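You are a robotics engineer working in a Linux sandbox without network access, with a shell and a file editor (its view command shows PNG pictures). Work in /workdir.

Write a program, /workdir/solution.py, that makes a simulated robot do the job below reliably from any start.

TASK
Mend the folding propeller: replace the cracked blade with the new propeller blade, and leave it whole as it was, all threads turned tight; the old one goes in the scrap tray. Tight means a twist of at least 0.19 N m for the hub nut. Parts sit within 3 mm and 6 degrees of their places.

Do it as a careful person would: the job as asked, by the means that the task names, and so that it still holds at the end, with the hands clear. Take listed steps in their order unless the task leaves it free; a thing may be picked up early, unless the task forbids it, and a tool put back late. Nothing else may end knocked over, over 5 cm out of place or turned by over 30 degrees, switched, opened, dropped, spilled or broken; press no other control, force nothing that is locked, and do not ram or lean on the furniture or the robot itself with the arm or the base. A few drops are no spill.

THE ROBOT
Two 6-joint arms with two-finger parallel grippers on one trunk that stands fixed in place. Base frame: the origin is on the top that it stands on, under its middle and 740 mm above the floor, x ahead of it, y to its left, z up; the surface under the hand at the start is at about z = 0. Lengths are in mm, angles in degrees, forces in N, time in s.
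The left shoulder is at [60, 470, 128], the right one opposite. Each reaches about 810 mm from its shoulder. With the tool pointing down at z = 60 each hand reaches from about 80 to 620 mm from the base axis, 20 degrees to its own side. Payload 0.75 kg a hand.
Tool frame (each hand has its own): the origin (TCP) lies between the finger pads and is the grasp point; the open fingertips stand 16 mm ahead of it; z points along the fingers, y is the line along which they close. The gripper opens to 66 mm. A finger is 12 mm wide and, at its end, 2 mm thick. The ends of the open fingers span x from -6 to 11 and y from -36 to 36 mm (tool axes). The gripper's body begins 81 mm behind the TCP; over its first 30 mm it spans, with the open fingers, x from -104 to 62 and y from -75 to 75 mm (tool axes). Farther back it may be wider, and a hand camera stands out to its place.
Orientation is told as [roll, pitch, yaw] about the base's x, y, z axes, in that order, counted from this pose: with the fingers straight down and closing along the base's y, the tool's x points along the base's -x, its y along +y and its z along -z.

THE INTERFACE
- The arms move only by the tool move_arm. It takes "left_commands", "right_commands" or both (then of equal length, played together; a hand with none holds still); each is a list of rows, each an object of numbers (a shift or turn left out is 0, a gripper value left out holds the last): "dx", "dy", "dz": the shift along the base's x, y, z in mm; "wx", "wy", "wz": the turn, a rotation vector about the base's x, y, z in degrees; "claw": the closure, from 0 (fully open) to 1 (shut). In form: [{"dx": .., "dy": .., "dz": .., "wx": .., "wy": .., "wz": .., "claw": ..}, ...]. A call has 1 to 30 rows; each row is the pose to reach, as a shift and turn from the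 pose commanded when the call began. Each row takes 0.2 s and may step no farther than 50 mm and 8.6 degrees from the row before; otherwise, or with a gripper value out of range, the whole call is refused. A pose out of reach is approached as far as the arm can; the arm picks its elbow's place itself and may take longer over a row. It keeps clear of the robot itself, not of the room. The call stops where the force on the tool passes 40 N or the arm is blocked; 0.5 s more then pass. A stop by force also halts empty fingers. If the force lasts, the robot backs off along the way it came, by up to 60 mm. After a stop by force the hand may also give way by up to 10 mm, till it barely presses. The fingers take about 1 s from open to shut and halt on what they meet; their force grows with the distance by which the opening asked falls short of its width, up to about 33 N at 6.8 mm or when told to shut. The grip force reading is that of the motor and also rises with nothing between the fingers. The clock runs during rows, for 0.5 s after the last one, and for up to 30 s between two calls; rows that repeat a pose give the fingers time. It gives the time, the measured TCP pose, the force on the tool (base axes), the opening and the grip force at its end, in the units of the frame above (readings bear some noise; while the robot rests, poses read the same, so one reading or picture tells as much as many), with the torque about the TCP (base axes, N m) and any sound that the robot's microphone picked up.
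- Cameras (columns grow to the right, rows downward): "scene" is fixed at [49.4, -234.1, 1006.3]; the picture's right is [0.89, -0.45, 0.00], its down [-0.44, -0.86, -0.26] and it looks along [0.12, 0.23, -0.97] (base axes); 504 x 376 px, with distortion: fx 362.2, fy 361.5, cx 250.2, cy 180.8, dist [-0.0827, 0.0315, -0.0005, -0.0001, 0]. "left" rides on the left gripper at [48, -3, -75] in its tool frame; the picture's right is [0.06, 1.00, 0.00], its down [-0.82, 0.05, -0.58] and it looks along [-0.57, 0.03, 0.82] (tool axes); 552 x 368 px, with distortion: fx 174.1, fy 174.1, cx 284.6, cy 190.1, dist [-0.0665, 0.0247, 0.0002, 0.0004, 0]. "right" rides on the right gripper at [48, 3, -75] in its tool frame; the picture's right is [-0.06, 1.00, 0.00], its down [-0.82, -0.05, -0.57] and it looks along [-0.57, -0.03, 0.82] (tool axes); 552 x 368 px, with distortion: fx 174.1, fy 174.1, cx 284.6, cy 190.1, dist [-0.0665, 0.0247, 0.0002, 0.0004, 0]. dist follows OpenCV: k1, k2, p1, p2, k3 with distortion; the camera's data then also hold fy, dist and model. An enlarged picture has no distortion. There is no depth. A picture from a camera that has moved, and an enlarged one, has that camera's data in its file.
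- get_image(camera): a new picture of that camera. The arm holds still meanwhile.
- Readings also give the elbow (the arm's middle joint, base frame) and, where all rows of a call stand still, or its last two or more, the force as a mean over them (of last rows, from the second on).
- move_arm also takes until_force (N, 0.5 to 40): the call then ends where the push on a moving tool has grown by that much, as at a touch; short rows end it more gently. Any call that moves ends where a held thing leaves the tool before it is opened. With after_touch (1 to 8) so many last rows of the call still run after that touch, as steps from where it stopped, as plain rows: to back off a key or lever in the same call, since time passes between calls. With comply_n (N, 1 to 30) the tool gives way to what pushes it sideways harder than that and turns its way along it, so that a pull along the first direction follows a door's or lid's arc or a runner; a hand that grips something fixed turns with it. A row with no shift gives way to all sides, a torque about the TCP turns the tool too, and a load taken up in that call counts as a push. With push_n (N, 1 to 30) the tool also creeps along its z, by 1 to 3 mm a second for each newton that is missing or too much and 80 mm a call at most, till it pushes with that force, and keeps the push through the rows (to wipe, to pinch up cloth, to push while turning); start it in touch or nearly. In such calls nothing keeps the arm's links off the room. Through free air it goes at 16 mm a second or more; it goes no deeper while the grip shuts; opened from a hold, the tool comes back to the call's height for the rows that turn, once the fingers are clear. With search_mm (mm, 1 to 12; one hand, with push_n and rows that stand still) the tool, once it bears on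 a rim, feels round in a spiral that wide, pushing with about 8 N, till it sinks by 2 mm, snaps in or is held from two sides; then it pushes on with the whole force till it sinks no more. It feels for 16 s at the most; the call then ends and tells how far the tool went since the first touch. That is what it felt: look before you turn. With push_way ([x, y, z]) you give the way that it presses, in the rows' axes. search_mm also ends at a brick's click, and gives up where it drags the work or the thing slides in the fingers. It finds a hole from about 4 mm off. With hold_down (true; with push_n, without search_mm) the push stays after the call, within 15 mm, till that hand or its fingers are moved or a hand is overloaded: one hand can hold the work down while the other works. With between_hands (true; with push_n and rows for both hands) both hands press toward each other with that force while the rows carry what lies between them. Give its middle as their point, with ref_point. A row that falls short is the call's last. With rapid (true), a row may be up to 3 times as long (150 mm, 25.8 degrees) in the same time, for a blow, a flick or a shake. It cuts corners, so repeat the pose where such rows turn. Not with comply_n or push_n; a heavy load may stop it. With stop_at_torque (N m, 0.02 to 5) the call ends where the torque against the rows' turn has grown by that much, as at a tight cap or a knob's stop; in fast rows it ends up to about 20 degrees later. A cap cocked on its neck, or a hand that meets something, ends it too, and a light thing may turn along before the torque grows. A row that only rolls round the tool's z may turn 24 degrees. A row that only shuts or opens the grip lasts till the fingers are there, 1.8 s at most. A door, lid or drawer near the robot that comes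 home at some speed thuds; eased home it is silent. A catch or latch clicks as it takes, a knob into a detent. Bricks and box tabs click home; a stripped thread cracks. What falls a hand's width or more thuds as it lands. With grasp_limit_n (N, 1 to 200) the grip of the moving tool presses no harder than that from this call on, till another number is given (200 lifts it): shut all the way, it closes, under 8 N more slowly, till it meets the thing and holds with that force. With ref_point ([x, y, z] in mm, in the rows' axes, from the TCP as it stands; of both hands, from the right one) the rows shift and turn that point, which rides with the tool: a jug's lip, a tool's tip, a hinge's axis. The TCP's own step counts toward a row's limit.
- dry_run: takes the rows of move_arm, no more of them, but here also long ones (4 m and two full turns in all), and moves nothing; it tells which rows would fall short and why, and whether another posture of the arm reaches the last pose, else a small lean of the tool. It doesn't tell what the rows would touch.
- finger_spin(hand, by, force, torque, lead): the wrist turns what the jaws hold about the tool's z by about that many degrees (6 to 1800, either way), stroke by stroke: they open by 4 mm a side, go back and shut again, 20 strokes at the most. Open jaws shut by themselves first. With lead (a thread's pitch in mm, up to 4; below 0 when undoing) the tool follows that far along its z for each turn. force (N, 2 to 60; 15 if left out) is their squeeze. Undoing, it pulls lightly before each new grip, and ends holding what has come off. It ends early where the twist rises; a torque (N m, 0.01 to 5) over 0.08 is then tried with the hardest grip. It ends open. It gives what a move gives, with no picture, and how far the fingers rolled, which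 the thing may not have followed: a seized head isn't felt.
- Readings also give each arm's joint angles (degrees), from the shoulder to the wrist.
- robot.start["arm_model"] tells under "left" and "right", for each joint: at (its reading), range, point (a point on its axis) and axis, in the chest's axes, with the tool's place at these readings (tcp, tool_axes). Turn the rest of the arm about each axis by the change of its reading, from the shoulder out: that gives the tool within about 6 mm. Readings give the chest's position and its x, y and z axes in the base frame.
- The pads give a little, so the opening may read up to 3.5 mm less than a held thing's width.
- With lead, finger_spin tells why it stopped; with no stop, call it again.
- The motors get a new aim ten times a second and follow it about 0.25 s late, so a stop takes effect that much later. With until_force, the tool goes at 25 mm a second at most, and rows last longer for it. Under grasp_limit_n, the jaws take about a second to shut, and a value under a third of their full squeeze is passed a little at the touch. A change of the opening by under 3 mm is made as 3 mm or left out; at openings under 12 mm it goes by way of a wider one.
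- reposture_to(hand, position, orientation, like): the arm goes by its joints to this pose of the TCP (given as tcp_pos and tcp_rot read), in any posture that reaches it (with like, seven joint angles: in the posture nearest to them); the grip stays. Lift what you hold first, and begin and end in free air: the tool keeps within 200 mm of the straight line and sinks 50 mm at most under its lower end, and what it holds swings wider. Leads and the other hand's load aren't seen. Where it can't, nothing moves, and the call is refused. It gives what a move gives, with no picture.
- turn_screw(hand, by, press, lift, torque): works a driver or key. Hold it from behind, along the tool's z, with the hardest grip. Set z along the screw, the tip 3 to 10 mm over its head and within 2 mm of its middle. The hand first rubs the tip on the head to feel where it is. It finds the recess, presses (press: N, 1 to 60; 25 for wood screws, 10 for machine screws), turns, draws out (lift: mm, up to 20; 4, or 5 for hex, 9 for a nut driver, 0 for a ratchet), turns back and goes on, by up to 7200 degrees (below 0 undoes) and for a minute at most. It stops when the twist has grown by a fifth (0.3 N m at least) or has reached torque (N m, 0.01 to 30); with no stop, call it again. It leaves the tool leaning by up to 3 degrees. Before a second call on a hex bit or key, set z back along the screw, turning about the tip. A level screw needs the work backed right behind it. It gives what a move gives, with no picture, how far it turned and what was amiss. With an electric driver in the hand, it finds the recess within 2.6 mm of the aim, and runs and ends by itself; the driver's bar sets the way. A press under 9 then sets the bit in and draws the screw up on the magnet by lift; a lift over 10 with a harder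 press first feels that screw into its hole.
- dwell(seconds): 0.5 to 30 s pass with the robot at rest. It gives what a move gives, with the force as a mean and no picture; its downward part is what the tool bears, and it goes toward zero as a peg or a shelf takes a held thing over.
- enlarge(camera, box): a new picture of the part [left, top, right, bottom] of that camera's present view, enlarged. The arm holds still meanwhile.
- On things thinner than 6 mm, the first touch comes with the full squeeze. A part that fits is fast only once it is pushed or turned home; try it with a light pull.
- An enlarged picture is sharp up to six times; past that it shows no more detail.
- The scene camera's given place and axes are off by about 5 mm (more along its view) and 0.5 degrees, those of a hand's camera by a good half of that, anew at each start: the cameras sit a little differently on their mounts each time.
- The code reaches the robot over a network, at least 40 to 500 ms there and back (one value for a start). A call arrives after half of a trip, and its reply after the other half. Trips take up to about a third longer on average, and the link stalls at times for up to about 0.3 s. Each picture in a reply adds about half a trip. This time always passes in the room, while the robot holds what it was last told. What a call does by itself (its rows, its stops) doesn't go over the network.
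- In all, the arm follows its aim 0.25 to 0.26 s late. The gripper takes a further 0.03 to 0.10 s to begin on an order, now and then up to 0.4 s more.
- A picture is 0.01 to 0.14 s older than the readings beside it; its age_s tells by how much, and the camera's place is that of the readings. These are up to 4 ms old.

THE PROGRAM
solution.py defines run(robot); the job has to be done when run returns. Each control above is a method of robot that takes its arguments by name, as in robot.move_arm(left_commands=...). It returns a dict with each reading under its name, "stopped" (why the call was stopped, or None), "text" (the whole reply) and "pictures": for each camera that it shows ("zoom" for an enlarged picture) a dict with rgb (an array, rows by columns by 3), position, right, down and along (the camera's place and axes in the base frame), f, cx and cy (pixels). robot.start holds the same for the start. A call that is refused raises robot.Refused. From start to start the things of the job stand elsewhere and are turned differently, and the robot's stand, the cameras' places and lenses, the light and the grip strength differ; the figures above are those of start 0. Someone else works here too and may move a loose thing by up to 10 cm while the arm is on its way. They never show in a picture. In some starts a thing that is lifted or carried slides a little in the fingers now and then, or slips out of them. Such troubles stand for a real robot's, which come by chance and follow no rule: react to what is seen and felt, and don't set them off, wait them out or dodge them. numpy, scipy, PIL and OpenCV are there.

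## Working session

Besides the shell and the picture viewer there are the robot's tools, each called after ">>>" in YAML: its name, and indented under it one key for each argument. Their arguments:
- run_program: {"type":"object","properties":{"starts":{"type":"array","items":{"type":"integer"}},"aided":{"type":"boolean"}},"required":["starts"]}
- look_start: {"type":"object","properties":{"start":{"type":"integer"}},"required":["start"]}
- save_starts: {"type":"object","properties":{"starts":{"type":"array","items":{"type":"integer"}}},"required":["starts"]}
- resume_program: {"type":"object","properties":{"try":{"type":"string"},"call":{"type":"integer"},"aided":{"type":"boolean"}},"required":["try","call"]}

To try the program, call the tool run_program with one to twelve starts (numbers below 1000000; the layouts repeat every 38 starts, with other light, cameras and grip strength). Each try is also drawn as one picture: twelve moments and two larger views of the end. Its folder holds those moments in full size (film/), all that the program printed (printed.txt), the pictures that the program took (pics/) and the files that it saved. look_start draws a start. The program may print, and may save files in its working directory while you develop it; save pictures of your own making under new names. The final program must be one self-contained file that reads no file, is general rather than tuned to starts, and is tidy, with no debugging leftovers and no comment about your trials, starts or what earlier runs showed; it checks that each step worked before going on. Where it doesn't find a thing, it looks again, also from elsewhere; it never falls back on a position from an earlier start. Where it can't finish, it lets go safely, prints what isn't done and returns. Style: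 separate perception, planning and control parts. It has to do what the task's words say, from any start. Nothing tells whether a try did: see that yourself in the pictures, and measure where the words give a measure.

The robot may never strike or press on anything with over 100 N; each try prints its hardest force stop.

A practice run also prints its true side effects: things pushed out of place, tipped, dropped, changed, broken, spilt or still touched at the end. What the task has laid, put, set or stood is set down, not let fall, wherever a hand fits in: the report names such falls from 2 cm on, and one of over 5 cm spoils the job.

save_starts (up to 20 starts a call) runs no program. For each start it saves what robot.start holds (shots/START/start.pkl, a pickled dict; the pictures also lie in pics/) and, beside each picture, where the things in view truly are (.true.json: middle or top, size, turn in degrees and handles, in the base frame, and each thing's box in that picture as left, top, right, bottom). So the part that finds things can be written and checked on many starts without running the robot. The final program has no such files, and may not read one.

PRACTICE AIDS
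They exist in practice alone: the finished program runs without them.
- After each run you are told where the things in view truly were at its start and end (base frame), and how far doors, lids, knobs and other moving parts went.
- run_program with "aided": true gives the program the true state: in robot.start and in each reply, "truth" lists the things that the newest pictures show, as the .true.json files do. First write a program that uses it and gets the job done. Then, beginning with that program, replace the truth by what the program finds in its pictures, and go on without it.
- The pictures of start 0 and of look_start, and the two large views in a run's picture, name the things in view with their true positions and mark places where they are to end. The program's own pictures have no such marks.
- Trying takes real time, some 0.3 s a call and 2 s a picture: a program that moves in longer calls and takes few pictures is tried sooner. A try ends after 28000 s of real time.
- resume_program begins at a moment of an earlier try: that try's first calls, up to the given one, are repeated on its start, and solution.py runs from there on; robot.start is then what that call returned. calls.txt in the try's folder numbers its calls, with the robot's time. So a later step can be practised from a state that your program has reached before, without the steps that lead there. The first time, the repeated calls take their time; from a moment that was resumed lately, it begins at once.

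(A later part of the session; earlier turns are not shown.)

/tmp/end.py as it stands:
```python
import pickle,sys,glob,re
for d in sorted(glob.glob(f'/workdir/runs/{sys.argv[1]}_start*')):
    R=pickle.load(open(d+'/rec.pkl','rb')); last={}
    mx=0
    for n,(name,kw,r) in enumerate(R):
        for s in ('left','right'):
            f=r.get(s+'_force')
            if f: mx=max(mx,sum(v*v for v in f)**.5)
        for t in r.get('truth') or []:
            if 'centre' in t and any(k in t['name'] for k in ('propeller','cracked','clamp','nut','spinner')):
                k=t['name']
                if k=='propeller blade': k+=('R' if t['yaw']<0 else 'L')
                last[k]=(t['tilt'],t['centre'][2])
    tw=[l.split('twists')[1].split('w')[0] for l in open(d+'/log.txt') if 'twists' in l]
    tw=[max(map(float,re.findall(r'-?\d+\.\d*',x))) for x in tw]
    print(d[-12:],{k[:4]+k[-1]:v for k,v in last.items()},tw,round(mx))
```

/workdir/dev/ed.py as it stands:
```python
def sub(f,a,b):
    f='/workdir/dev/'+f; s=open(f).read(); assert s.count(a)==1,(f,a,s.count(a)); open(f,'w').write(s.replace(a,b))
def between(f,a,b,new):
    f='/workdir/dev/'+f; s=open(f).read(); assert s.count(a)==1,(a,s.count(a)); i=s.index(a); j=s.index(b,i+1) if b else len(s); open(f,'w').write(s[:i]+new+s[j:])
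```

```bash
cd /workdir; cp -r dev old/dev_ctx13; python3 /tmp/end.py 056 | cut -c1-12,125-220; grep -h " stand \[" runs/056*/log.txt | grep -v find | cut -c1-150
```

```text
056_start172, 49.0)} [0.45] 24
056_start210, 49.0)} [0.13, 0.47] 25
056_start217, 49.0)} [0.21, 0.4] 28
056_start218, 69.0)} [0.16, 0.42] 28
056_start219, 49.0)} [0.13, 0.36] 21
056_start220, 69.0)} [0.09, 0.16, 0.43] 25
056_start221, 69.0)} [0.16, 0.44] 26
056_start222, 49.0)} [0.16, 0.37] 32
056_start223, 49.0)} [0.1, 0.36] 26
056_start224, 69.0)} [0.24, 0.36] 33
056_start225, 49.0)} [0.11, 0.37] 33
056_start226, 69.0)} [0.16, 0.39, 0.43] 25
#26 stand [209.31  48.68   0.     0.     0.     0.4 ] [20.54  5.32  0.  ] marks [0.  0.5]
#26 stand [209.33  61.85   0.     0.     0.     1.59] [ 21.46 -19.45   0.  ] marks [0.   0.18]
#26 stand [208.59  42.05   0.     0.     0.    -0.47] [-2.09  7.55  0.  ] marks [0.   0.35]
#35 stand [217.38  89.23   0.     0.     0.     0.17] [-19.08   2.97   0.  ] marks [0.   0.39]
#26 stand [160.56  49.47   0.     0.     0.    -0.35] [-15.93   4.95   0.  ] marks [0.   0.35]
#26 stand [165.39   1.7    0.     0.     0.     0.11] [-6.93 -2.36  0.  ] marks [0.   0.35]
#26 stand [209.68  53.23   0.     0.     0.    -0.24] [-13.51  -2.93   0.  ] marks [0.   0.24]
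#26 stand [213.83  89.66   0.     0.     0.    -0.03] [ -5.88 -12.23   0.  ] marks [0.   0.31]
#26 stand [216.03 -46.92   0.     0.     0.    -0.2 ] [ 0.49 -4.76  0.  ] marks [0.   0.27]
#26 stand [211.94 -39.58   0.     0.     0.     0.11] [ 5.8  -0.81  0.  ] marks [0.   0.29]
#26 stand [213.43  98.68   0.     0.     0.    -0.39] [ 4.26 -1.12  0.  ] marks [0.   0.28]
#26 stand [218.66  54.19   0.     0.     0.     0.19] [-2.15  4.67  0.  ] marks [0.   0.25]
```

>>> run_program:
  starts: [227,228,229,230,231,232,233,234,235,236,237,238]
  aided: true

```text
start 227: the program ran to its end; ended at 828 s after 513 calls; force stops 0; side effects: none; picture: runs/057_start227/film.png
truly, at the start (base frame, mm): propeller blade middle [250.0, 349.0, 28.0], turned 16.0 degrees; propeller blade middle [215.0, 153.0, 49.0], turned 90.0 degrees; clamp bar middle [215.0, 50.0, 57.0], turned -90.0 degrees; spinner middle [215.0, 50.0, 85.0], turned -90.0 degrees; cracked blade middle [215.0, -53.0, 49.0], turned -90.0 degrees; scrap tray top [308.0, -267.0, 4.0], turned -98.0 degrees; leaflet middle [508.0, 74.0, 133.0], turned -88.0 degrees; blade rest middle [248.0, 348.0, 12.0], turned -74.0 degrees; scrap tray middle [308.0, -267.0, 14.0], turned -98.0 degrees; parts bin middle [550.0, 390.0, 30.0], turned -90.0 degrees; copper link middle [-20.0, -150.0, 8.0], turned -90.0 degrees
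truly, at the end (base frame, mm): propeller blade middle [215.0, -53.0, 49.0], turned -90.0 degrees; propeller blade middle [215.0, 152.0, 49.0], turned 90.0 degrees; clamp bar middle [215.0, 49.0, 57.0], turned -90.0 degrees; spinner middle [215.0, 50.0, 85.0], turned -91.0 degrees; cracked blade middle [310.0, -267.0, 6.0], turned -7.0 degrees; scrap tray top [308.0, -267.0, 4.0], turned -97.0 degrees; blade rest middle [248.0, 348.0, 12.0], turned -74.0 degrees; scrap tray middle [308.0, -267.0, 14.0], turned -97.0 degrees; field case middle [570.0, -380.0, 38.0], turned -90.0 degrees; parts bin middle [550.0, 390.0, 30.0], turned -90.0 degrees; parts bin middle [550.0, 560.0, 30.0], turned -90.0 degrees
Could not put the cracked blade in the scrap tray: the right arm did not get there: stopped in row 6 (right hand): the held thing left the tool; the commanded pose is now the measured one.
Could not fit the clamp bar: the clamp bar is not where it was.
The propeller is mended.

start 228: the program ran to its end; ended at 654 s after 477 calls; force stops 0; side effects: none; picture: runs/057_start228/film.png
truly, at the start (base frame, mm): propeller blade middle [175.0, 293.0, 28.0], turned 37.0 degrees; propeller blade middle [215.0, 53.0, 49.0], turned 90.0 degrees; clamp bar middle [215.0, -50.0, 57.0], turned -90.0 degrees; spinner middle [215.0, -50.0, 85.0], turned -90.0 degrees; cracked blade middle [215.0, -153.0, 49.0], turned -90.0 degrees; scrap tray top [170.0, -275.0, 4.0], turned -95.0 degrees; scrap tray middle [170.0, -275.0, 14.0], turned -95.0 degrees; leaflet middle [545.0, -91.0, 133.0], turned -92.0 degrees; blade rest middle [173.0, 292.0, 12.0], turned -53.0 degrees; parts bin middle [550.0, 290.0, 30.0], turned -90.0 degrees; copper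 link middle [-20.0, -250.0, 8.0], turned -90.0 degrees; field case middle [570.0, -480.0, 38.0], turned -90.0 degrees
truly, at the end (base frame, mm): propeller blade middle [215.0, -153.0, 49.0], turned -90.0 degrees; propeller blade middle [215.0, 53.0, 49.0], turned 90.0 degrees; clamp bar middle [215.0, -50.0, 57.0], turned -90.0 degrees; hub nut middle [215.0, -50.0, 69.0], turned -140.0 degrees; spinner middle [215.0, -50.0, 85.0], turned -90.0 degrees; cracked blade middle [169.0, -275.0, 8.0], turned 174.0 degrees; scrap tray top [170.0, -275.0, 4.0], turned -95.0 degrees; parts bin middle [550.0, 460.0, 30.0], turned -90.0 degrees; field case middle [570.0, -480.0, 38.0], turned -90.0 degrees; scrap tray middle [170.0, -275.0, 14.0], turned -95.0 degrees; blade rest middle [173.0, 292.0, 12.0], turned -53.0 degrees; parts bin middle [550.0, 290.0, 30.0], turned -90.0 degrees
The propeller is mended.

start 229: the program ran to its end; ended at 668 s after 471 calls; force stops 0; side effects: none; picture: runs/057_start229/film.png
truly, at the start (base frame, mm): propeller blade middle [172.0, 288.0, 28.0], turned 32.0 degrees; propeller blade middle [165.0, 103.0, 49.0], turned 90.0 degrees; clamp bar middle [165.0, 0.0, 57.0], turned -90.0 degrees; spinner middle [165.0, 0.0, 85.0], turned -90.0 degrees; cracked blade middle [165.0, -103.0, 49.0], turned -90.0 degrees; scrap tray top [130.0, -250.0, 4.0], turned -111.0 degrees; leaflet middle [482.0, -15.0, 133.0], turned -94.0 degrees; scrap tray middle [130.0, -250.0, 14.0], turned -111.0 degrees; blade rest middle [170.0, 288.0, 12.0], turned -58.0 degrees; parts bin middle [500.0, 340.0, 30.0], turned -90.0 degrees
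truly, at the end (base frame, mm): propeller blade middle [165.0, -103.0, 49.0], turned -90.0 degrees; propeller blade middle [165.0, 103.0, 49.0], turned 90.0 degrees; clamp bar middle [165.0, 0.0, 57.0], turned -90.0 degrees; spinner middle [165.0, 0.0, 85.0], turned -90.0 degrees; cracked blade middle [130.0, -249.0, 8.0], turned -21.0 degrees; scrap tray top [131.0, -250.0, 4.0], turned -111.0 degrees; field case middle [520.0, -430.0, 38.0], turned -90.0 degrees; parts bin middle [500.0, 340.0, 30.0], turned -90.0 degrees; blade rest middle [170.0, 288.0, 12.0], turned -58.0 degrees; scrap tray middle [131.0, -250.0, 14.0], turned -111.0 degrees
The propeller is mended.

start 230: the program ran to its end; ended at 766 s after 563 calls; force stops 0; side effects: none; picture: runs/057_start230/film.png
truly, at the start (base frame, mm): propeller blade middle [115.0, 266.0, 28.0], turned 25.0 degrees; propeller blade middle [165.0, 103.0, 49.0], turned 90.0 degrees; clamp bar middle [165.0, 0.0, 57.0], turned -90.0 degrees; spinner middle [165.0, 0.0, 85.0], turned -90.0 degrees; cracked blade middle [165.0, -103.0, 49.0], turned -90.0 degrees; scrap tray top [143.0, -276.0, 4.0], turned -93.0 degrees; leaflet middle [516.0, -18.0, 133.0], turned -99.0 degrees; scrap tray middle [143.0, -276.0, 14.0], turned -93.0 degrees; blade rest middle [113.0, 265.0, 12.0], turned -65.0 degrees; parts bin middle [500.0, 340.0, 30.0], turned -90.0 degrees; field case middle [520.0, -430.0, 38.0], turned -90.0 degrees
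truly, at the end (base frame, mm): propeller blade middle [165.0, -103.0, 49.0], turned -90.0 degrees; propeller blade middle [165.0, 103.0, 49.0], turned 90.0 degrees; clamp bar middle [165.0, 0.0, 57.0], turned -90.0 degrees; spinner middle [165.0, 0.0, 85.0], turned -90.0 degrees; cracked blade middle [142.0, -271.0, 8.0], turned 177.0 degrees; scrap tray top [143.0, -276.0, 4.0], turned -93.0 degrees; field case middle [520.0, -430.0, 38.0], turned -90.0 degrees; parts bin middle [500.0, 510.0, 30.0], turned -90.0 degrees; parts bin middle [500.0, 340.0, 30.0], turned -90.0 degrees; scrap tray middle [143.0, -276.0, 14.0], turned -93.0 degrees; blade rest middle [113.0, 265.0, 12.0], turned -65.0 degrees
The propeller is mended.

start 231: the program ran to its end; ended at 708 s after 503 calls; force stops 0; side effects: none; picture: runs/057_start231/film.png
truly, at the start (base frame, mm): propeller blade middle [269.0, 372.0, 28.0], turned -5.0 degrees; propeller blade middle [215.0, 153.0, 49.0], turned 90.0 degrees; clamp bar middle [215.0, 50.0, 57.0], turned -90.0 degrees; spinner middle [215.0, 50.0, 85.0], turned -90.0 degrees; cracked blade middle [215.0, -53.0, 49.0], turned -90.0 degrees; scrap tray top [247.0, -273.0, 4.0], turned -72.0 degrees; leaflet middle [549.0, 48.0, 133.0], turned -94.0 degrees; blade rest middle [267.0, 372.0, 12.0], turned -95.0 degrees; scrap tray middle [247.0, -273.0, 14.0], turned -72.0 degrees; parts bin middle [550.0, 390.0, 30.0], turned -90.0 degrees; field case middle [570.0, -380.0, 38.0], turned -90.0 degrees; copper link middle [-20.0, -150.0, 8.0], turned -90.0 degrees
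truly, at the end (base frame, mm): propeller blade middle [215.0, -53.0, 49.0], turned -90.0 degrees; propeller blade middle [215.0, 153.0, 49.0], turned 90.0 degrees; clamp bar middle [215.0, 50.0, 57.0], turned -90.0 degrees; spinner middle [215.0, 50.0, 85.0], turned -91.0 degrees; cracked blade middle [245.0, -270.0, 8.0], turned -163.0 degrees; scrap tray top [247.0, -273.0, 4.0], turned -72.0 degrees; blade rest middle [267.0, 372.0, 12.0], turned -95.0 degrees; parts bin middle [550.0, 390.0, 30.0], turned -90.0 degrees; parts bin middle [550.0, 560.0, 30.0], turned -90.0 degrees; scrap tray middle [247.0, -273.0, 14.0], turned -72.0 degrees; field case middle [570.0, -380.0, 38.0], turned -90.0 degrees
Could not fit the clamp bar: the left arm did not get there: stopped in row 5 (left hand): the held thing left the tool; the commanded pose is now the measured one.
The propeller is mended.

start 232: the program ran to its end; ended at 595 s after 425 calls; force stops 0; side effects: none; picture: runs/057_start232/film.png
truly, at the start (base frame, mm): propeller blade middle [288.0, 428.0, 28.0], turned 15.0 degrees; propeller blade middle [215.0, 203.0, 49.0], turned 90.0 degrees; clamp bar middle [215.0, 100.0, 57.0], turned -90.0 degrees; spinner middle [215.0, 100.0, 85.0], turned -90.0 degrees; cracked blade middle [215.0, -3.0, 49.0], turned -90.0 degrees; scrap tray top [227.0, -221.0, 4.0], turned -127.0 degrees; blade rest middle [286.0, 427.0, 12.0], turned -75.0 degrees; field case middle [570.0, -330.0, 38.0], turned -90.0 degrees; parts bin middle [550.0, 440.0, 30.0], turned -90.0 degrees; parts bin middle [550.0, 610.0, 30.0], turned -90.0 degrees; scrap tray middle [227.0, -221.0, 14.0], turned -127.0 degrees; leaflet middle [497.0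, 100.0, 133.0], turned -99.0 degrees
truly, at the end (base frame, mm): propeller blade middle [215.0, -3.0, 49.0], turned -90.0 degrees; propeller blade middle [215.0, 203.0, 49.0], turned 90.0 degrees; clamp bar middle [215.0, 100.0, 57.0], turned -91.0 degrees; spinner middle [215.0, 100.0, 85.0], turned -90.0 degrees; cracked blade middle [228.0, -219.0, 8.0], turned -37.0 degrees; scrap tray top [226.0, -223.0, 4.0], turned -127.0 degrees; blade rest middle [286.0, 427.0, 12.0], turned -75.0 degrees; parts bin middle [550.0, 440.0, 30.0], turned -90.0 degrees; parts bin middle [550.0, 610.0, 30.0], turned -90.0 degrees; field case middle [570.0, -330.0, 38.0], turned -90.0 degrees; scrap tray middle [226.0, -223.0, 14.0], turned -127.0 degrees; leaflet middle [497.0, 100.0, 133.0], turned -99.0 degrees
The propeller is mended.

start 233: the program ran to its end; ended at 821 s after 489 calls; force stops 0; side effects: none; picture: runs/057_start233/film.png
truly, at the start (base frame, mm): propeller blade middle [123.0, 297.0, 28.0], turned 9.0 degrees; propeller blade middle [165.0, 103.0, 49.0], turned 90.0 degrees; clamp bar middle [165.0, 0.0, 57.0], turned -90.0 degrees; spinner middle [165.0, 0.0, 85.0], turned -90.0 degrees; cracked blade middle [165.0, -103.0, 49.0], turned -90.0 degrees; scrap tray top [144.0, -268.0, 4.0], turned -120.0 degrees; leaflet middle [446.0, -10.0, 133.0], turned -88.0 degrees; scrap tray middle [144.0, -268.0, 14.0], turned -120.0 degrees; parts bin middle [500.0, 340.0, 30.0], turned -90.0 degrees; blade rest middle [121.0, 297.0, 12.0], turned -81.0 degrees; field case middle [520.0, -430.0, 38.0], turned -90.0 degrees
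truly, at the end (base frame, mm): propeller blade middle [165.0, -103.0, 49.0], turned -90.0 degrees; propeller blade middle [165.0, 103.0, 49.0], turned 90.0 degrees; clamp bar middle [165.0, 0.0, 57.0], turned -90.0 degrees; spinner middle [165.0, 0.0, 85.0], turned -89.0 degrees; cracked blade middle [145.0, -265.0, 8.0], turned -30.0 degrees; scrap tray top [144.0, -268.0, 4.0], turned -120.0 degrees; field case middle [520.0, -430.0, 38.0], turned -90.0 degrees; parts bin middle [500.0, 510.0, 30.0], turned -90.0 degrees; parts bin middle [500.0, 340.0, 30.0], turned -90.0 degrees; scrap tray middle [144.0, -268.0, 14.0], turned -120.0 degrees; blade rest middle [121.0, 297.0, 12.0], turned -81.0 degrees
Could not fit the clamp bar: the clamp bar is not where it was.
The propeller is mended.

start 234: the program ran to its end; ended at 564 s after 434 calls; force stops 0; side effects: none; picture: runs/057_start234/film.png
truly, at the start (base frame, mm): propeller blade middle [254.0, 351.0, 28.0], turned 16.0 degrees; propeller blade middle [165.0, 203.0, 49.0], turned 90.0 degrees; clamp bar middle [165.0, 100.0, 57.0], turned -90.0 degrees; spinner middle [165.0, 100.0, 85.0], turned -90.0 degrees; cracked blade middle [165.0, -3.0, 49.0], turned -90.0 degrees; scrap tray top [254.0, -230.0, 4.0], turned -79.0 degrees; field case middle [520.0, -330.0, 38.0], turned -90.0 degrees; parts bin middle [500.0, 440.0, 30.0], turned -90.0 degrees; blade rest middle [252.0, 350.0, 12.0], turned -74.0 degrees; scrap tray middle [254.0, -230.0, 14.0], turned -79.0 degrees; parts bin middle [500.0, 610.0, 30.0], turned -90.0 degrees; leaflet middle [505.0, 80.0, 133.0], turned -87.0 degrees
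truly, at the end (base frame, mm): propeller blade middle [165.0, -3.0, 49.0], turned -90.0 degrees; propeller blade middle [165.0, 202.0, 49.0], turned 90.0 degrees; clamp bar middle [165.0, 100.0, 57.0], turned -91.0 degrees; spinner middle [165.0, 100.0, 85.0], turned -90.0 degrees; cracked blade middle [258.0, -233.0, 8.0], turned 11.0 degrees; scrap tray top [256.0, -236.0, 4.0], turned -77.0 degrees; blade rest middle [252.0, 350.0, 12.0], turned -74.0 degrees; parts bin middle [500.0, 440.0, 30.0], turned -90.0 degrees; field case middle [520.0, -330.0, 38.0], turned -90.0 degrees; parts bin middle [500.0, 610.0, 30.0], turned -90.0 degrees; scrap tray middle [256.0, -236.0, 14.0], turned -77.0 degrees
The propeller is mended.

start 235: the program ran to its end; ended at 696 s after 447 calls; force stops 0; side effects: none; picture: runs/057_start235/film.png
truly, at the start (base frame, mm): propeller blade middle [181.0, 297.0, 28.0], turned 26.0 degrees; propeller blade middle [215.0, 103.0, 49.0], turned 90.0 degrees; clamp bar middle [215.0, 0.0, 57.0], turned -90.0 degrees; spinner middle [215.0, 0.0, 85.0], turned -90.0 degrees; cracked blade middle [215.0, -103.0, 49.0], turned -90.0 degrees; scrap tray top [293.0, -344.0, 4.0], turned -75.0 degrees; scrap tray middle [293.0, -344.0, 14.0], turned -75.0 degrees; leaflet middle [517.0, 2.0, 133.0], turned -98.0 degrees; blade rest middle [179.0, 297.0, 12.0], turned -64.0 degrees; parts bin middle [550.0, 340.0, 30.0], turned -90.0 degrees; copper link middle [-20.0, -200.0, 8.0], turned -90.0 degrees; field case middle [570.0, -430.0, 38.0], turned -90.0 degrees
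truly, at the end (base frame, mm): propeller blade middle [215.0, -103.0, 49.0], turned -90.0 degrees; propeller blade middle [215.0, 103.0, 49.0], turned 90.0 degrees; clamp bar middle [216.0, 0.0, 57.0], turned -90.0 degrees; spinner middle [215.0, 0.0, 85.0], turned -90.0 degrees; cracked blade middle [294.0, -341.0, 8.0], turned -165.0 degrees; scrap tray top [294.0, -344.0, 4.0], turned -75.0 degrees; scrap tray middle [294.0, -344.0, 14.0], turned -75.0 degrees; parts bin middle [550.0, 510.0, 30.0], turned -90.0 degrees; field case middle [570.0, -430.0, 38.0], turned -90.0 degrees; blade rest middle [179.0, 297.0, 12.0], turned -64.0 degrees; parts bin middle [550.0, 340.0, 30.0], turned -90.0 degrees
The propeller is mended.

start 236: the program ran to its end; ended at 738 s after 493 calls; force stops 0; side effects: none; picture: runs/057_start236/film.png
truly, at the start (base frame, mm): propeller blade middle [102.0, 305.0, 28.0], turned 17.0 degrees; propeller blade middle [115.0, 103.0, 49.0], turned 90.0 degrees; clamp bar middle [115.0, 0.0, 57.0], turned -90.0 degrees; spinner middle [115.0, 0.0, 85.0], turned -90.0 degrees; cracked blade middle [115.0, -103.0, 49.0], turned -90.0 degrees; scrap tray top [231.0, 6.0, 4.0], turned -167.0 degrees; field case middle [470.0, -430.0, 38.0], turned -90.0 degrees; parts bin middle [450.0, 340.0, 30.0], turned -90.0 degrees; parts bin middle [450.0, 510.0, 30.0], turned -90.0 degrees; blade rest middle [101.0, 304.0, 12.0], turned -73.0 degrees
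truly, at the end (base frame, mm): propeller blade middle [115.0, -103.0, 49.0], turned -90.0 degrees; propeller blade middle [115.0, 103.0, 49.0], turned 90.0 degrees; clamp bar middle [115.0, 0.0, 57.0], turned -90.0 degrees; spinner middle [115.0, 0.0, 85.0], turned -90.0 degrees; cracked blade middle [231.0, 1.0, 8.0], turned -77.0 degrees; scrap tray top [231.0, 5.0, 4.0], turned -167.0 degrees; field case middle [470.0, -430.0, 38.0], turned -90.0 degrees; parts bin middle [450.0, 510.0, 30.0], turned -90.0 degrees; parts bin middle [450.0, 340.0, 30.0], turned -90.0 degrees; blade rest middle [101.0, 304.0, 12.0], turned -73.0 degrees
The propeller is mended.

start 237: the program ran to its end; ended at 679 s after 466 calls; force stops 0; side effects: none; picture: runs/057_start237/film.png
truly, at the start (base frame, mm): propeller blade middle [202.0, 305.0, 28.0], turned -34.0 degrees; propeller blade middle [215.0, 103.0, 49.0], turned 90.0 degrees; clamp bar middle [215.0, 0.0, 57.0], turned -90.0 degrees; spinner middle [215.0, 0.0, 85.0], turned -90.0 degrees; cracked blade middle [215.0, -103.0, 49.0], turned -90.0 degrees; scrap tray top [246.0, -296.0, 4.0], turned -101.0 degrees; leaflet middle [516.0, -3.0, 133.0], turned -83.0 degrees; scrap tray middle [246.0, -296.0, 14.0], turned -101.0 degrees; blade rest middle [200.0, 306.0, 12.0], turned -124.0 degrees; parts bin middle [550.0, 340.0, 30.0], turned -90.0 degrees; copper link middle [-20.0, -200.0, 8.0], turned -90.0 degrees; field case middle [570.0, -430.0, 38.0], turned -90.0 degrees
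truly, at the end (base frame, mm): propeller blade middle [215.0, -103.0, 49.0], turned -90.0 degrees; propeller blade middle [215.0, 103.0, 49.0], turned 90.0 degrees; clamp bar middle [216.0, 0.0, 57.0], turned -90.0 degrees; spinner middle [215.0, 0.0, 85.0], turned -105.0 degrees; cracked blade middle [245.0, -290.0, 8.0], turned 169.0 degrees; scrap tray top [247.0, -296.0, 4.0], turned -101.0 degrees; scrap tray middle [247.0, -296.0, 14.0], turned -101.0 degrees; blade rest middle [200.0, 306.0, 12.0], turned -124.0 degrees; field case middle [570.0, -430.0, 38.0], turned -90.0 degrees; parts bin middle [550.0, 340.0, 30.0], turned -90.0 degrees
The propeller is mended.

start 238: the program ran to its end; ended at 576 s after 444 calls; force stops 0; side effects: none; picture: runs/057_start238/film.png
truly, at the start (base frame, mm): propeller blade middle [193.0, 237.0, 28.0], turned -7.0 degrees; propeller blade middle [215.0, 53.0, 49.0], turned 90.0 degrees; clamp bar middle [215.0, -50.0, 57.0], turned -90.0 degrees; spinner middle [215.0, -50.0, 85.0], turned -90.0 degrees; cracked blade middle [215.0, -153.0, 49.0], turned -90.0 degrees; scrap tray top [301.0, -392.0, 4.0], turned -79.0 degrees; leaflet middle [433.0, -45.0, 133.0], turned -94.0 degrees; blade rest middle [191.0, 237.0, 12.0], turned -97.0 degrees; scrap tray middle [301.0, -392.0, 14.0], turned -79.0 degrees; parts bin middle [550.0, 290.0, 30.0], turned -90.0 degrees; field case middle [570.0, -480.0, 38.0], turned -90.0 degrees
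truly, at the end (base frame, mm): propeller blade middle [215.0, -153.0, 49.0], turned -90.0 degrees; propeller blade middle [215.0, 53.0, 49.0], turned 90.0 degrees; clamp bar middle [215.0, -50.0, 57.0], turned -90.0 degrees; spinner middle [215.0, -50.0, 85.0], turned -90.0 degrees; cracked blade middle [302.0, -390.0, 8.0], turned -170.0 degrees; scrap tray top [301.0, -392.0, 4.0], turned -79.0 degrees; scrap tray middle [301.0, -392.0, 14.0], turned -79.0 degrees; field case middle [570.0, -480.0, 38.0], turned -90.0 degrees; parts bin middle [550.0, 460.0, 30.0], turned -90.0 degrees; parts bin middle [550.0, 290.0, 30.0], turned -90.0 degrees; blade rest middle [191.0, 237.0, 12.0], turned -97.0 degrees
The propeller is mended.
```

```bash
cd /workdir; python3 /tmp/end.py 057 | cut -c1-12,125-220; sed -n '/===== put the cracked/,/===== fit the new/p' runs/057_start234/log.txt | cut -c1-200 | tail -32
```

```text
057_start227(0, 49.0)} [0.13, 0.42] 22
057_start228, 49.0)} [0.42] 33
057_start229, 49.0)} [0.09, 0.45] 27
057_start230, 49.0)} [0.13, 0.32, 0.44] 30
057_start231, 69.0)} [0.16, 0.36] 23
057_start232, 49.0)} [0.17, 0.4] 32
057_start233, 49.0)} [0.13, 0.38] 26
057_start234, 49.0)} [0.12, 0.34] 29
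057_start235, 49.0)} [0.12, 0.41] 25
057_start236, 49.0)} [0.1, 0.37] 28
057_start237, 69.0)} [0.16, 0.43] 24
057_start238, 69.0)} [0.15, 0.42] 27
#150 ===== put the cracked blade in the scrap tray 212.70
#152 tray 0.53 [ 250. -236.    0.    0.    0.    6.] [ 253.61 -227.13   -1.05   -0.4     0.2    11.55] 0.49 116 [1.5  1.44 1.78 0.79 0.38 0.38]
#152 grip cracked blade right [  13.5   -0.    17.5    0.     0.  -180. ] [161.19  75.05  45.     0.     0.   -89.48] 1.47
#155 bearing [-0.82 -0.31 -0.32  0.    0.02 -0.02] 0.87 576 [0.07 0.19 0.26 0.12 0.13 0.04]
#158 bearing [ 0.66 -0.87  0.48  0.06 -0.09 -0.14] 0.83 718 [0.03 0.12 0.11 0.08 0.06 0.02]
#165 shut on cracked blade right [161.15  63.23  60.81  -0.25  -0.65  90.73] F [1.9, 11.3, 0.5] T [-0.48, 0.04, -0.01] w 16.50 g 32.90 t 235.00
#166 lifted right [161.24  62.98  82.72  -0.17  -0.54  90.74] F [-0.3, -0.2, -8.4] T [0.43, -0.1, 0.01] w 16.50 g 32.90 t 237.60
#168 load cracked blade [-11.14  -0.01  15.57   0.32  -0.36 179.73] [ 0.5  -0.01 -0.38 -0.08 -0.29 -0.48] 0.77 112 [0.59 0.07 0.63 0.83 0.44 0.09]
#168    truth cracked blade [165.0, -3.0, 71.0] -90.00 0
#168 bearing [-0.55  0.88 -0.17 -0.12 -0.3  -0.07] 0.63 205 [0.06 0.36 0.27 0.12 0.23 0.05]
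#170 tray 0.27 [ 257.61 -235.13    0.      0.      0.      6.  ] [ 255.25 -225.14   -0.23    0.34   -0.7    11.24] 0.92 48 [0.26 1.35 1.98 0.93 0.74 0.38]
#173 load cracked blade [-11.43  -0.02  15.96   0.36  -1.17 179.77] [-0.3  -0.    0.39 -0.04  0.81  0.04] 0.94 139 [0.44 0.05 0.46 0.7  0.37 0.08]
#173    truth cracked blade [256.0, -227.0, 36.0] 10.00 1
#174 press 12.0 right [ 191.66 -236.82   31.83   -0.69   -0.91 -168.96] F [1.0, 2.5, 7.1] T [-0.43, 0.18, 0.03] w 16.50 g 32.90 t 249.40
#175 press 10.0 right [ 191.28 -238.14   29.73   -0.27   -1.19 -168.96] F [0.7, 3.4, 6.0] T [-0.04, 0.03, -0.01] w 16.50 g 33.00 t 250.60
#176 press 8.0 right [ 192.5  -236.92   28.1    -0.59   -1.02 -168.94] F [0.7, 0.4, 6.7] T [-0.29, 0.3, 0.0] w 16.50 g 32.90 t 251.60
#177 press 6.0 right [ 191.59 -237.62   26.5    -0.6    -1.03 -168.93] F [2.5, 0.3, 6.8] T [-0.32, 0.26, 0.02] w 16.50 g 32.80 t 252.80
#178 press 4.0 right [ 191.73 -236.79   23.98   -0.62   -0.93 -168.92] F [1.9, 0.4, 6.9] T [-0.34, 0.24, 0.02] w 16.50 g 32.60 t 254.00
#179 press 2.0 right [ 191.6  -237.08   21.78   -0.53   -0.93 -169.21] F [1.8, 3.2, 6.7] T [-0.3, 0.17, 0.06] w 16.50 g 33.50 t 255.20
#180 press 0.0 right [ 192.33 -236.25   20.67   -0.86   -0.66 -169.19] F [-0.3, 2.9, 7.6] T [-0.28, 0.16, -0.09] w 16.50 g 32.40 t 256.10
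#181 press -2.0 right [ 191.94 -236.76   20.07   -0.75   -0.76 -168.99] F [-2.5, -3.5, 10.3] T [0.22, -0.4, -0.02] w 16.50 g 33.40 t 257.40
#182 press -4.0 right [ 192.02 -236.55   19.77   -0.86   -0.67 -168.99] F [-2.5, -3.7, 24.6] T [-0.71, 0.11, 0.07] w 16.50 g 32.60 t 258.70
#182 down right [ 192.02 -236.55   19.77   -0.86   -0.67 -168.99] F [-2.5, -3.7, 24.6] T [-0.71, 0.11, 0.07] w 16.50 g 32.60 t 258.70
#188 in tray [ 185.09 -244.88    5.13   -0.04    0.4    11.17] [ 4.53 -6.36  1.18 -0.7   0.78 -0.06] 0.98 172
#188 tray 0.41 [ 255.25 -233.14    0.      0.      0.     12.  ] [ 257.22 -232.21   -1.48    0.42   -0.91   12.84] 0.86 95 [0.24 0.28 0.71 0.81 0.64 0.19]
#188 ===== fit the new blade 265.90
```

```bash
cd /workdir; cat f.sh; ./f.sh; wc -l solution.py; awk 'length>120' solution.py; grep -nE "DBG|log\(|keep\(|truth|imwrite|open\(|pickle|traceback|\bst\(" solution.py; python3 - <<'E'
import ast,re,collections
src=open('/workdir/solution.py').read()
t=ast.parse(src)
names=collections.Counter(re.findall(r'[A-Za-z_]\w*',src))
defs=set()
for n in ast.walk(t):
    if isinstance(n,(ast.FunctionDef,ast.ClassDef)): defs.add(n.name)
    elif isinstance(n,ast.Name) and isinstance(n.ctx,ast.Store): defs.add(n.id)
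    elif isinstance(n,ast.Attribute) and isinstance(n.ctx,ast.Store): defs.add(n.attr)
    elif isinstance(n,ast.alias): defs.add((n.asname or n.name).split('.')[0])
print('once only:',[d for d in defs if names[d]==1])
import builtins
loads={n.id for n in ast.walk(t) if isinstance(n,ast.Name) and isinstance(n.ctx,ast.Load)}
args={a.arg for n in ast.walk(t) if isinstance(n,ast.arguments) for a in n.args+n.kwonlyargs+[x for x in (n.vararg,n.kwarg) if x]}
exc={n.name for n in ast.walk(t) if isinstance(n,ast.ExceptHandler)}
print('undefined:',loads-defs-args-exc-set(dir(builtins)))
for f in ast.walk(t):
    if isinstance(f,ast.FunctionDef):
        st={n.id for n in ast.walk(f) if isinstance(n,ast.Name) and isinstance(n.ctx,ast.Store)}|{a.arg for a in f.args.args}
        ld={n.id for n in ast.walk(f) if isinstance(n,ast.Name) and isinstance(n.ctx,ast.Load)}
        u=st-ld-{'_','self'}
        if u: print('unused local',f.name,u)
E
grep -n "^# \|^    # " solution.py | grep -v "====" | cut -c1-140
```

```text
#!/bin/bash
# final build: no debugging lines
cd /workdir/dev; cat p0_geom.py p1_vision.py p2_shapes.py p3_find.py p4_arm.py p5_plan.py p6_skills.py p7_job.py | grep -v '#DBG' | python3 -c "
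import sys,re
s=sys.stdin.read(); s=re.sub(r'\n{4,}','\n\n\n',s); s=re.sub(r'(?<=[^\n])\n\n(# ={70,}\n# [A-Z])',r'\n\n\n\1',s); open('${1:-/workdir/solution.py}','w').write(s.rstrip()+'\n')"
python3 -m py_compile ${1:-/workdir/solution.py}
2084 solution.py
129:    logs = np.log(rgb + 6.0)
276:        kept = self.keep(points) if self.keep else slice(None)
919:        """Takes a measured pose of the tool as the truth, and puts the readings' error down to the joints."""
once only: []
undefined: set()
unused local line {'eye'}
22:# Geometry. A pose is a 4 x 4 matrix; lengths are in mm, angles in degrees.
118:# Perception: pictures, colours, and fitting a shape's outline to a picture
430:# Perception: the shapes of the things. The stand's origin is on the table under
431:# the shaft, its y along the blades; a part's origin is under its middle (a
432:# blade's under its hole), with x along the part.
486:# A finger's silhouette, in the tool's frame with the jaws shut.
548:# Perception: finding things
787:# Control: the arms
1074:# Planning: which hand takes a part and how, by which way, and to where
1078:# How far the hand, and a parked part, keep from the axis of the robot's mast.
1083:# Sections of a finger: its z in the tool, its ends in x, and its thickness.
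1085:# A round part that is let go at this tilt rocks onto its base.
1087:# A blade that is to be turned over is taken at the first slant, and stood on its tip at the second.
1089:# Where a part may be set down, in the stand's frame.
1369:# Control: what a hand can do
1378:# Twists as the wrist reads them, in N m; its own friction adds about 0.05.
1393:    # --- Seeing ---
1525:    # --- Going about ---
1560:    # --- Taking and leaving ---
1688:    # --- Fitting ---
1744:    # --- Turning the nut ---
1831:# The job
```

```bash
cd /workdir/dev; python3 - <<'E'
from ed import *
sub('p4_arm.py','Takes a measured pose of the tool as the truth, and puts','Adopts a measured pose of the tool, and puts')
E
cd ..; ./f.sh; md5sum solution.py; cp solution.py old/final_a.py
```

```text
96f75c09cb32cdaa35231fe80985bb24  solution.py
```

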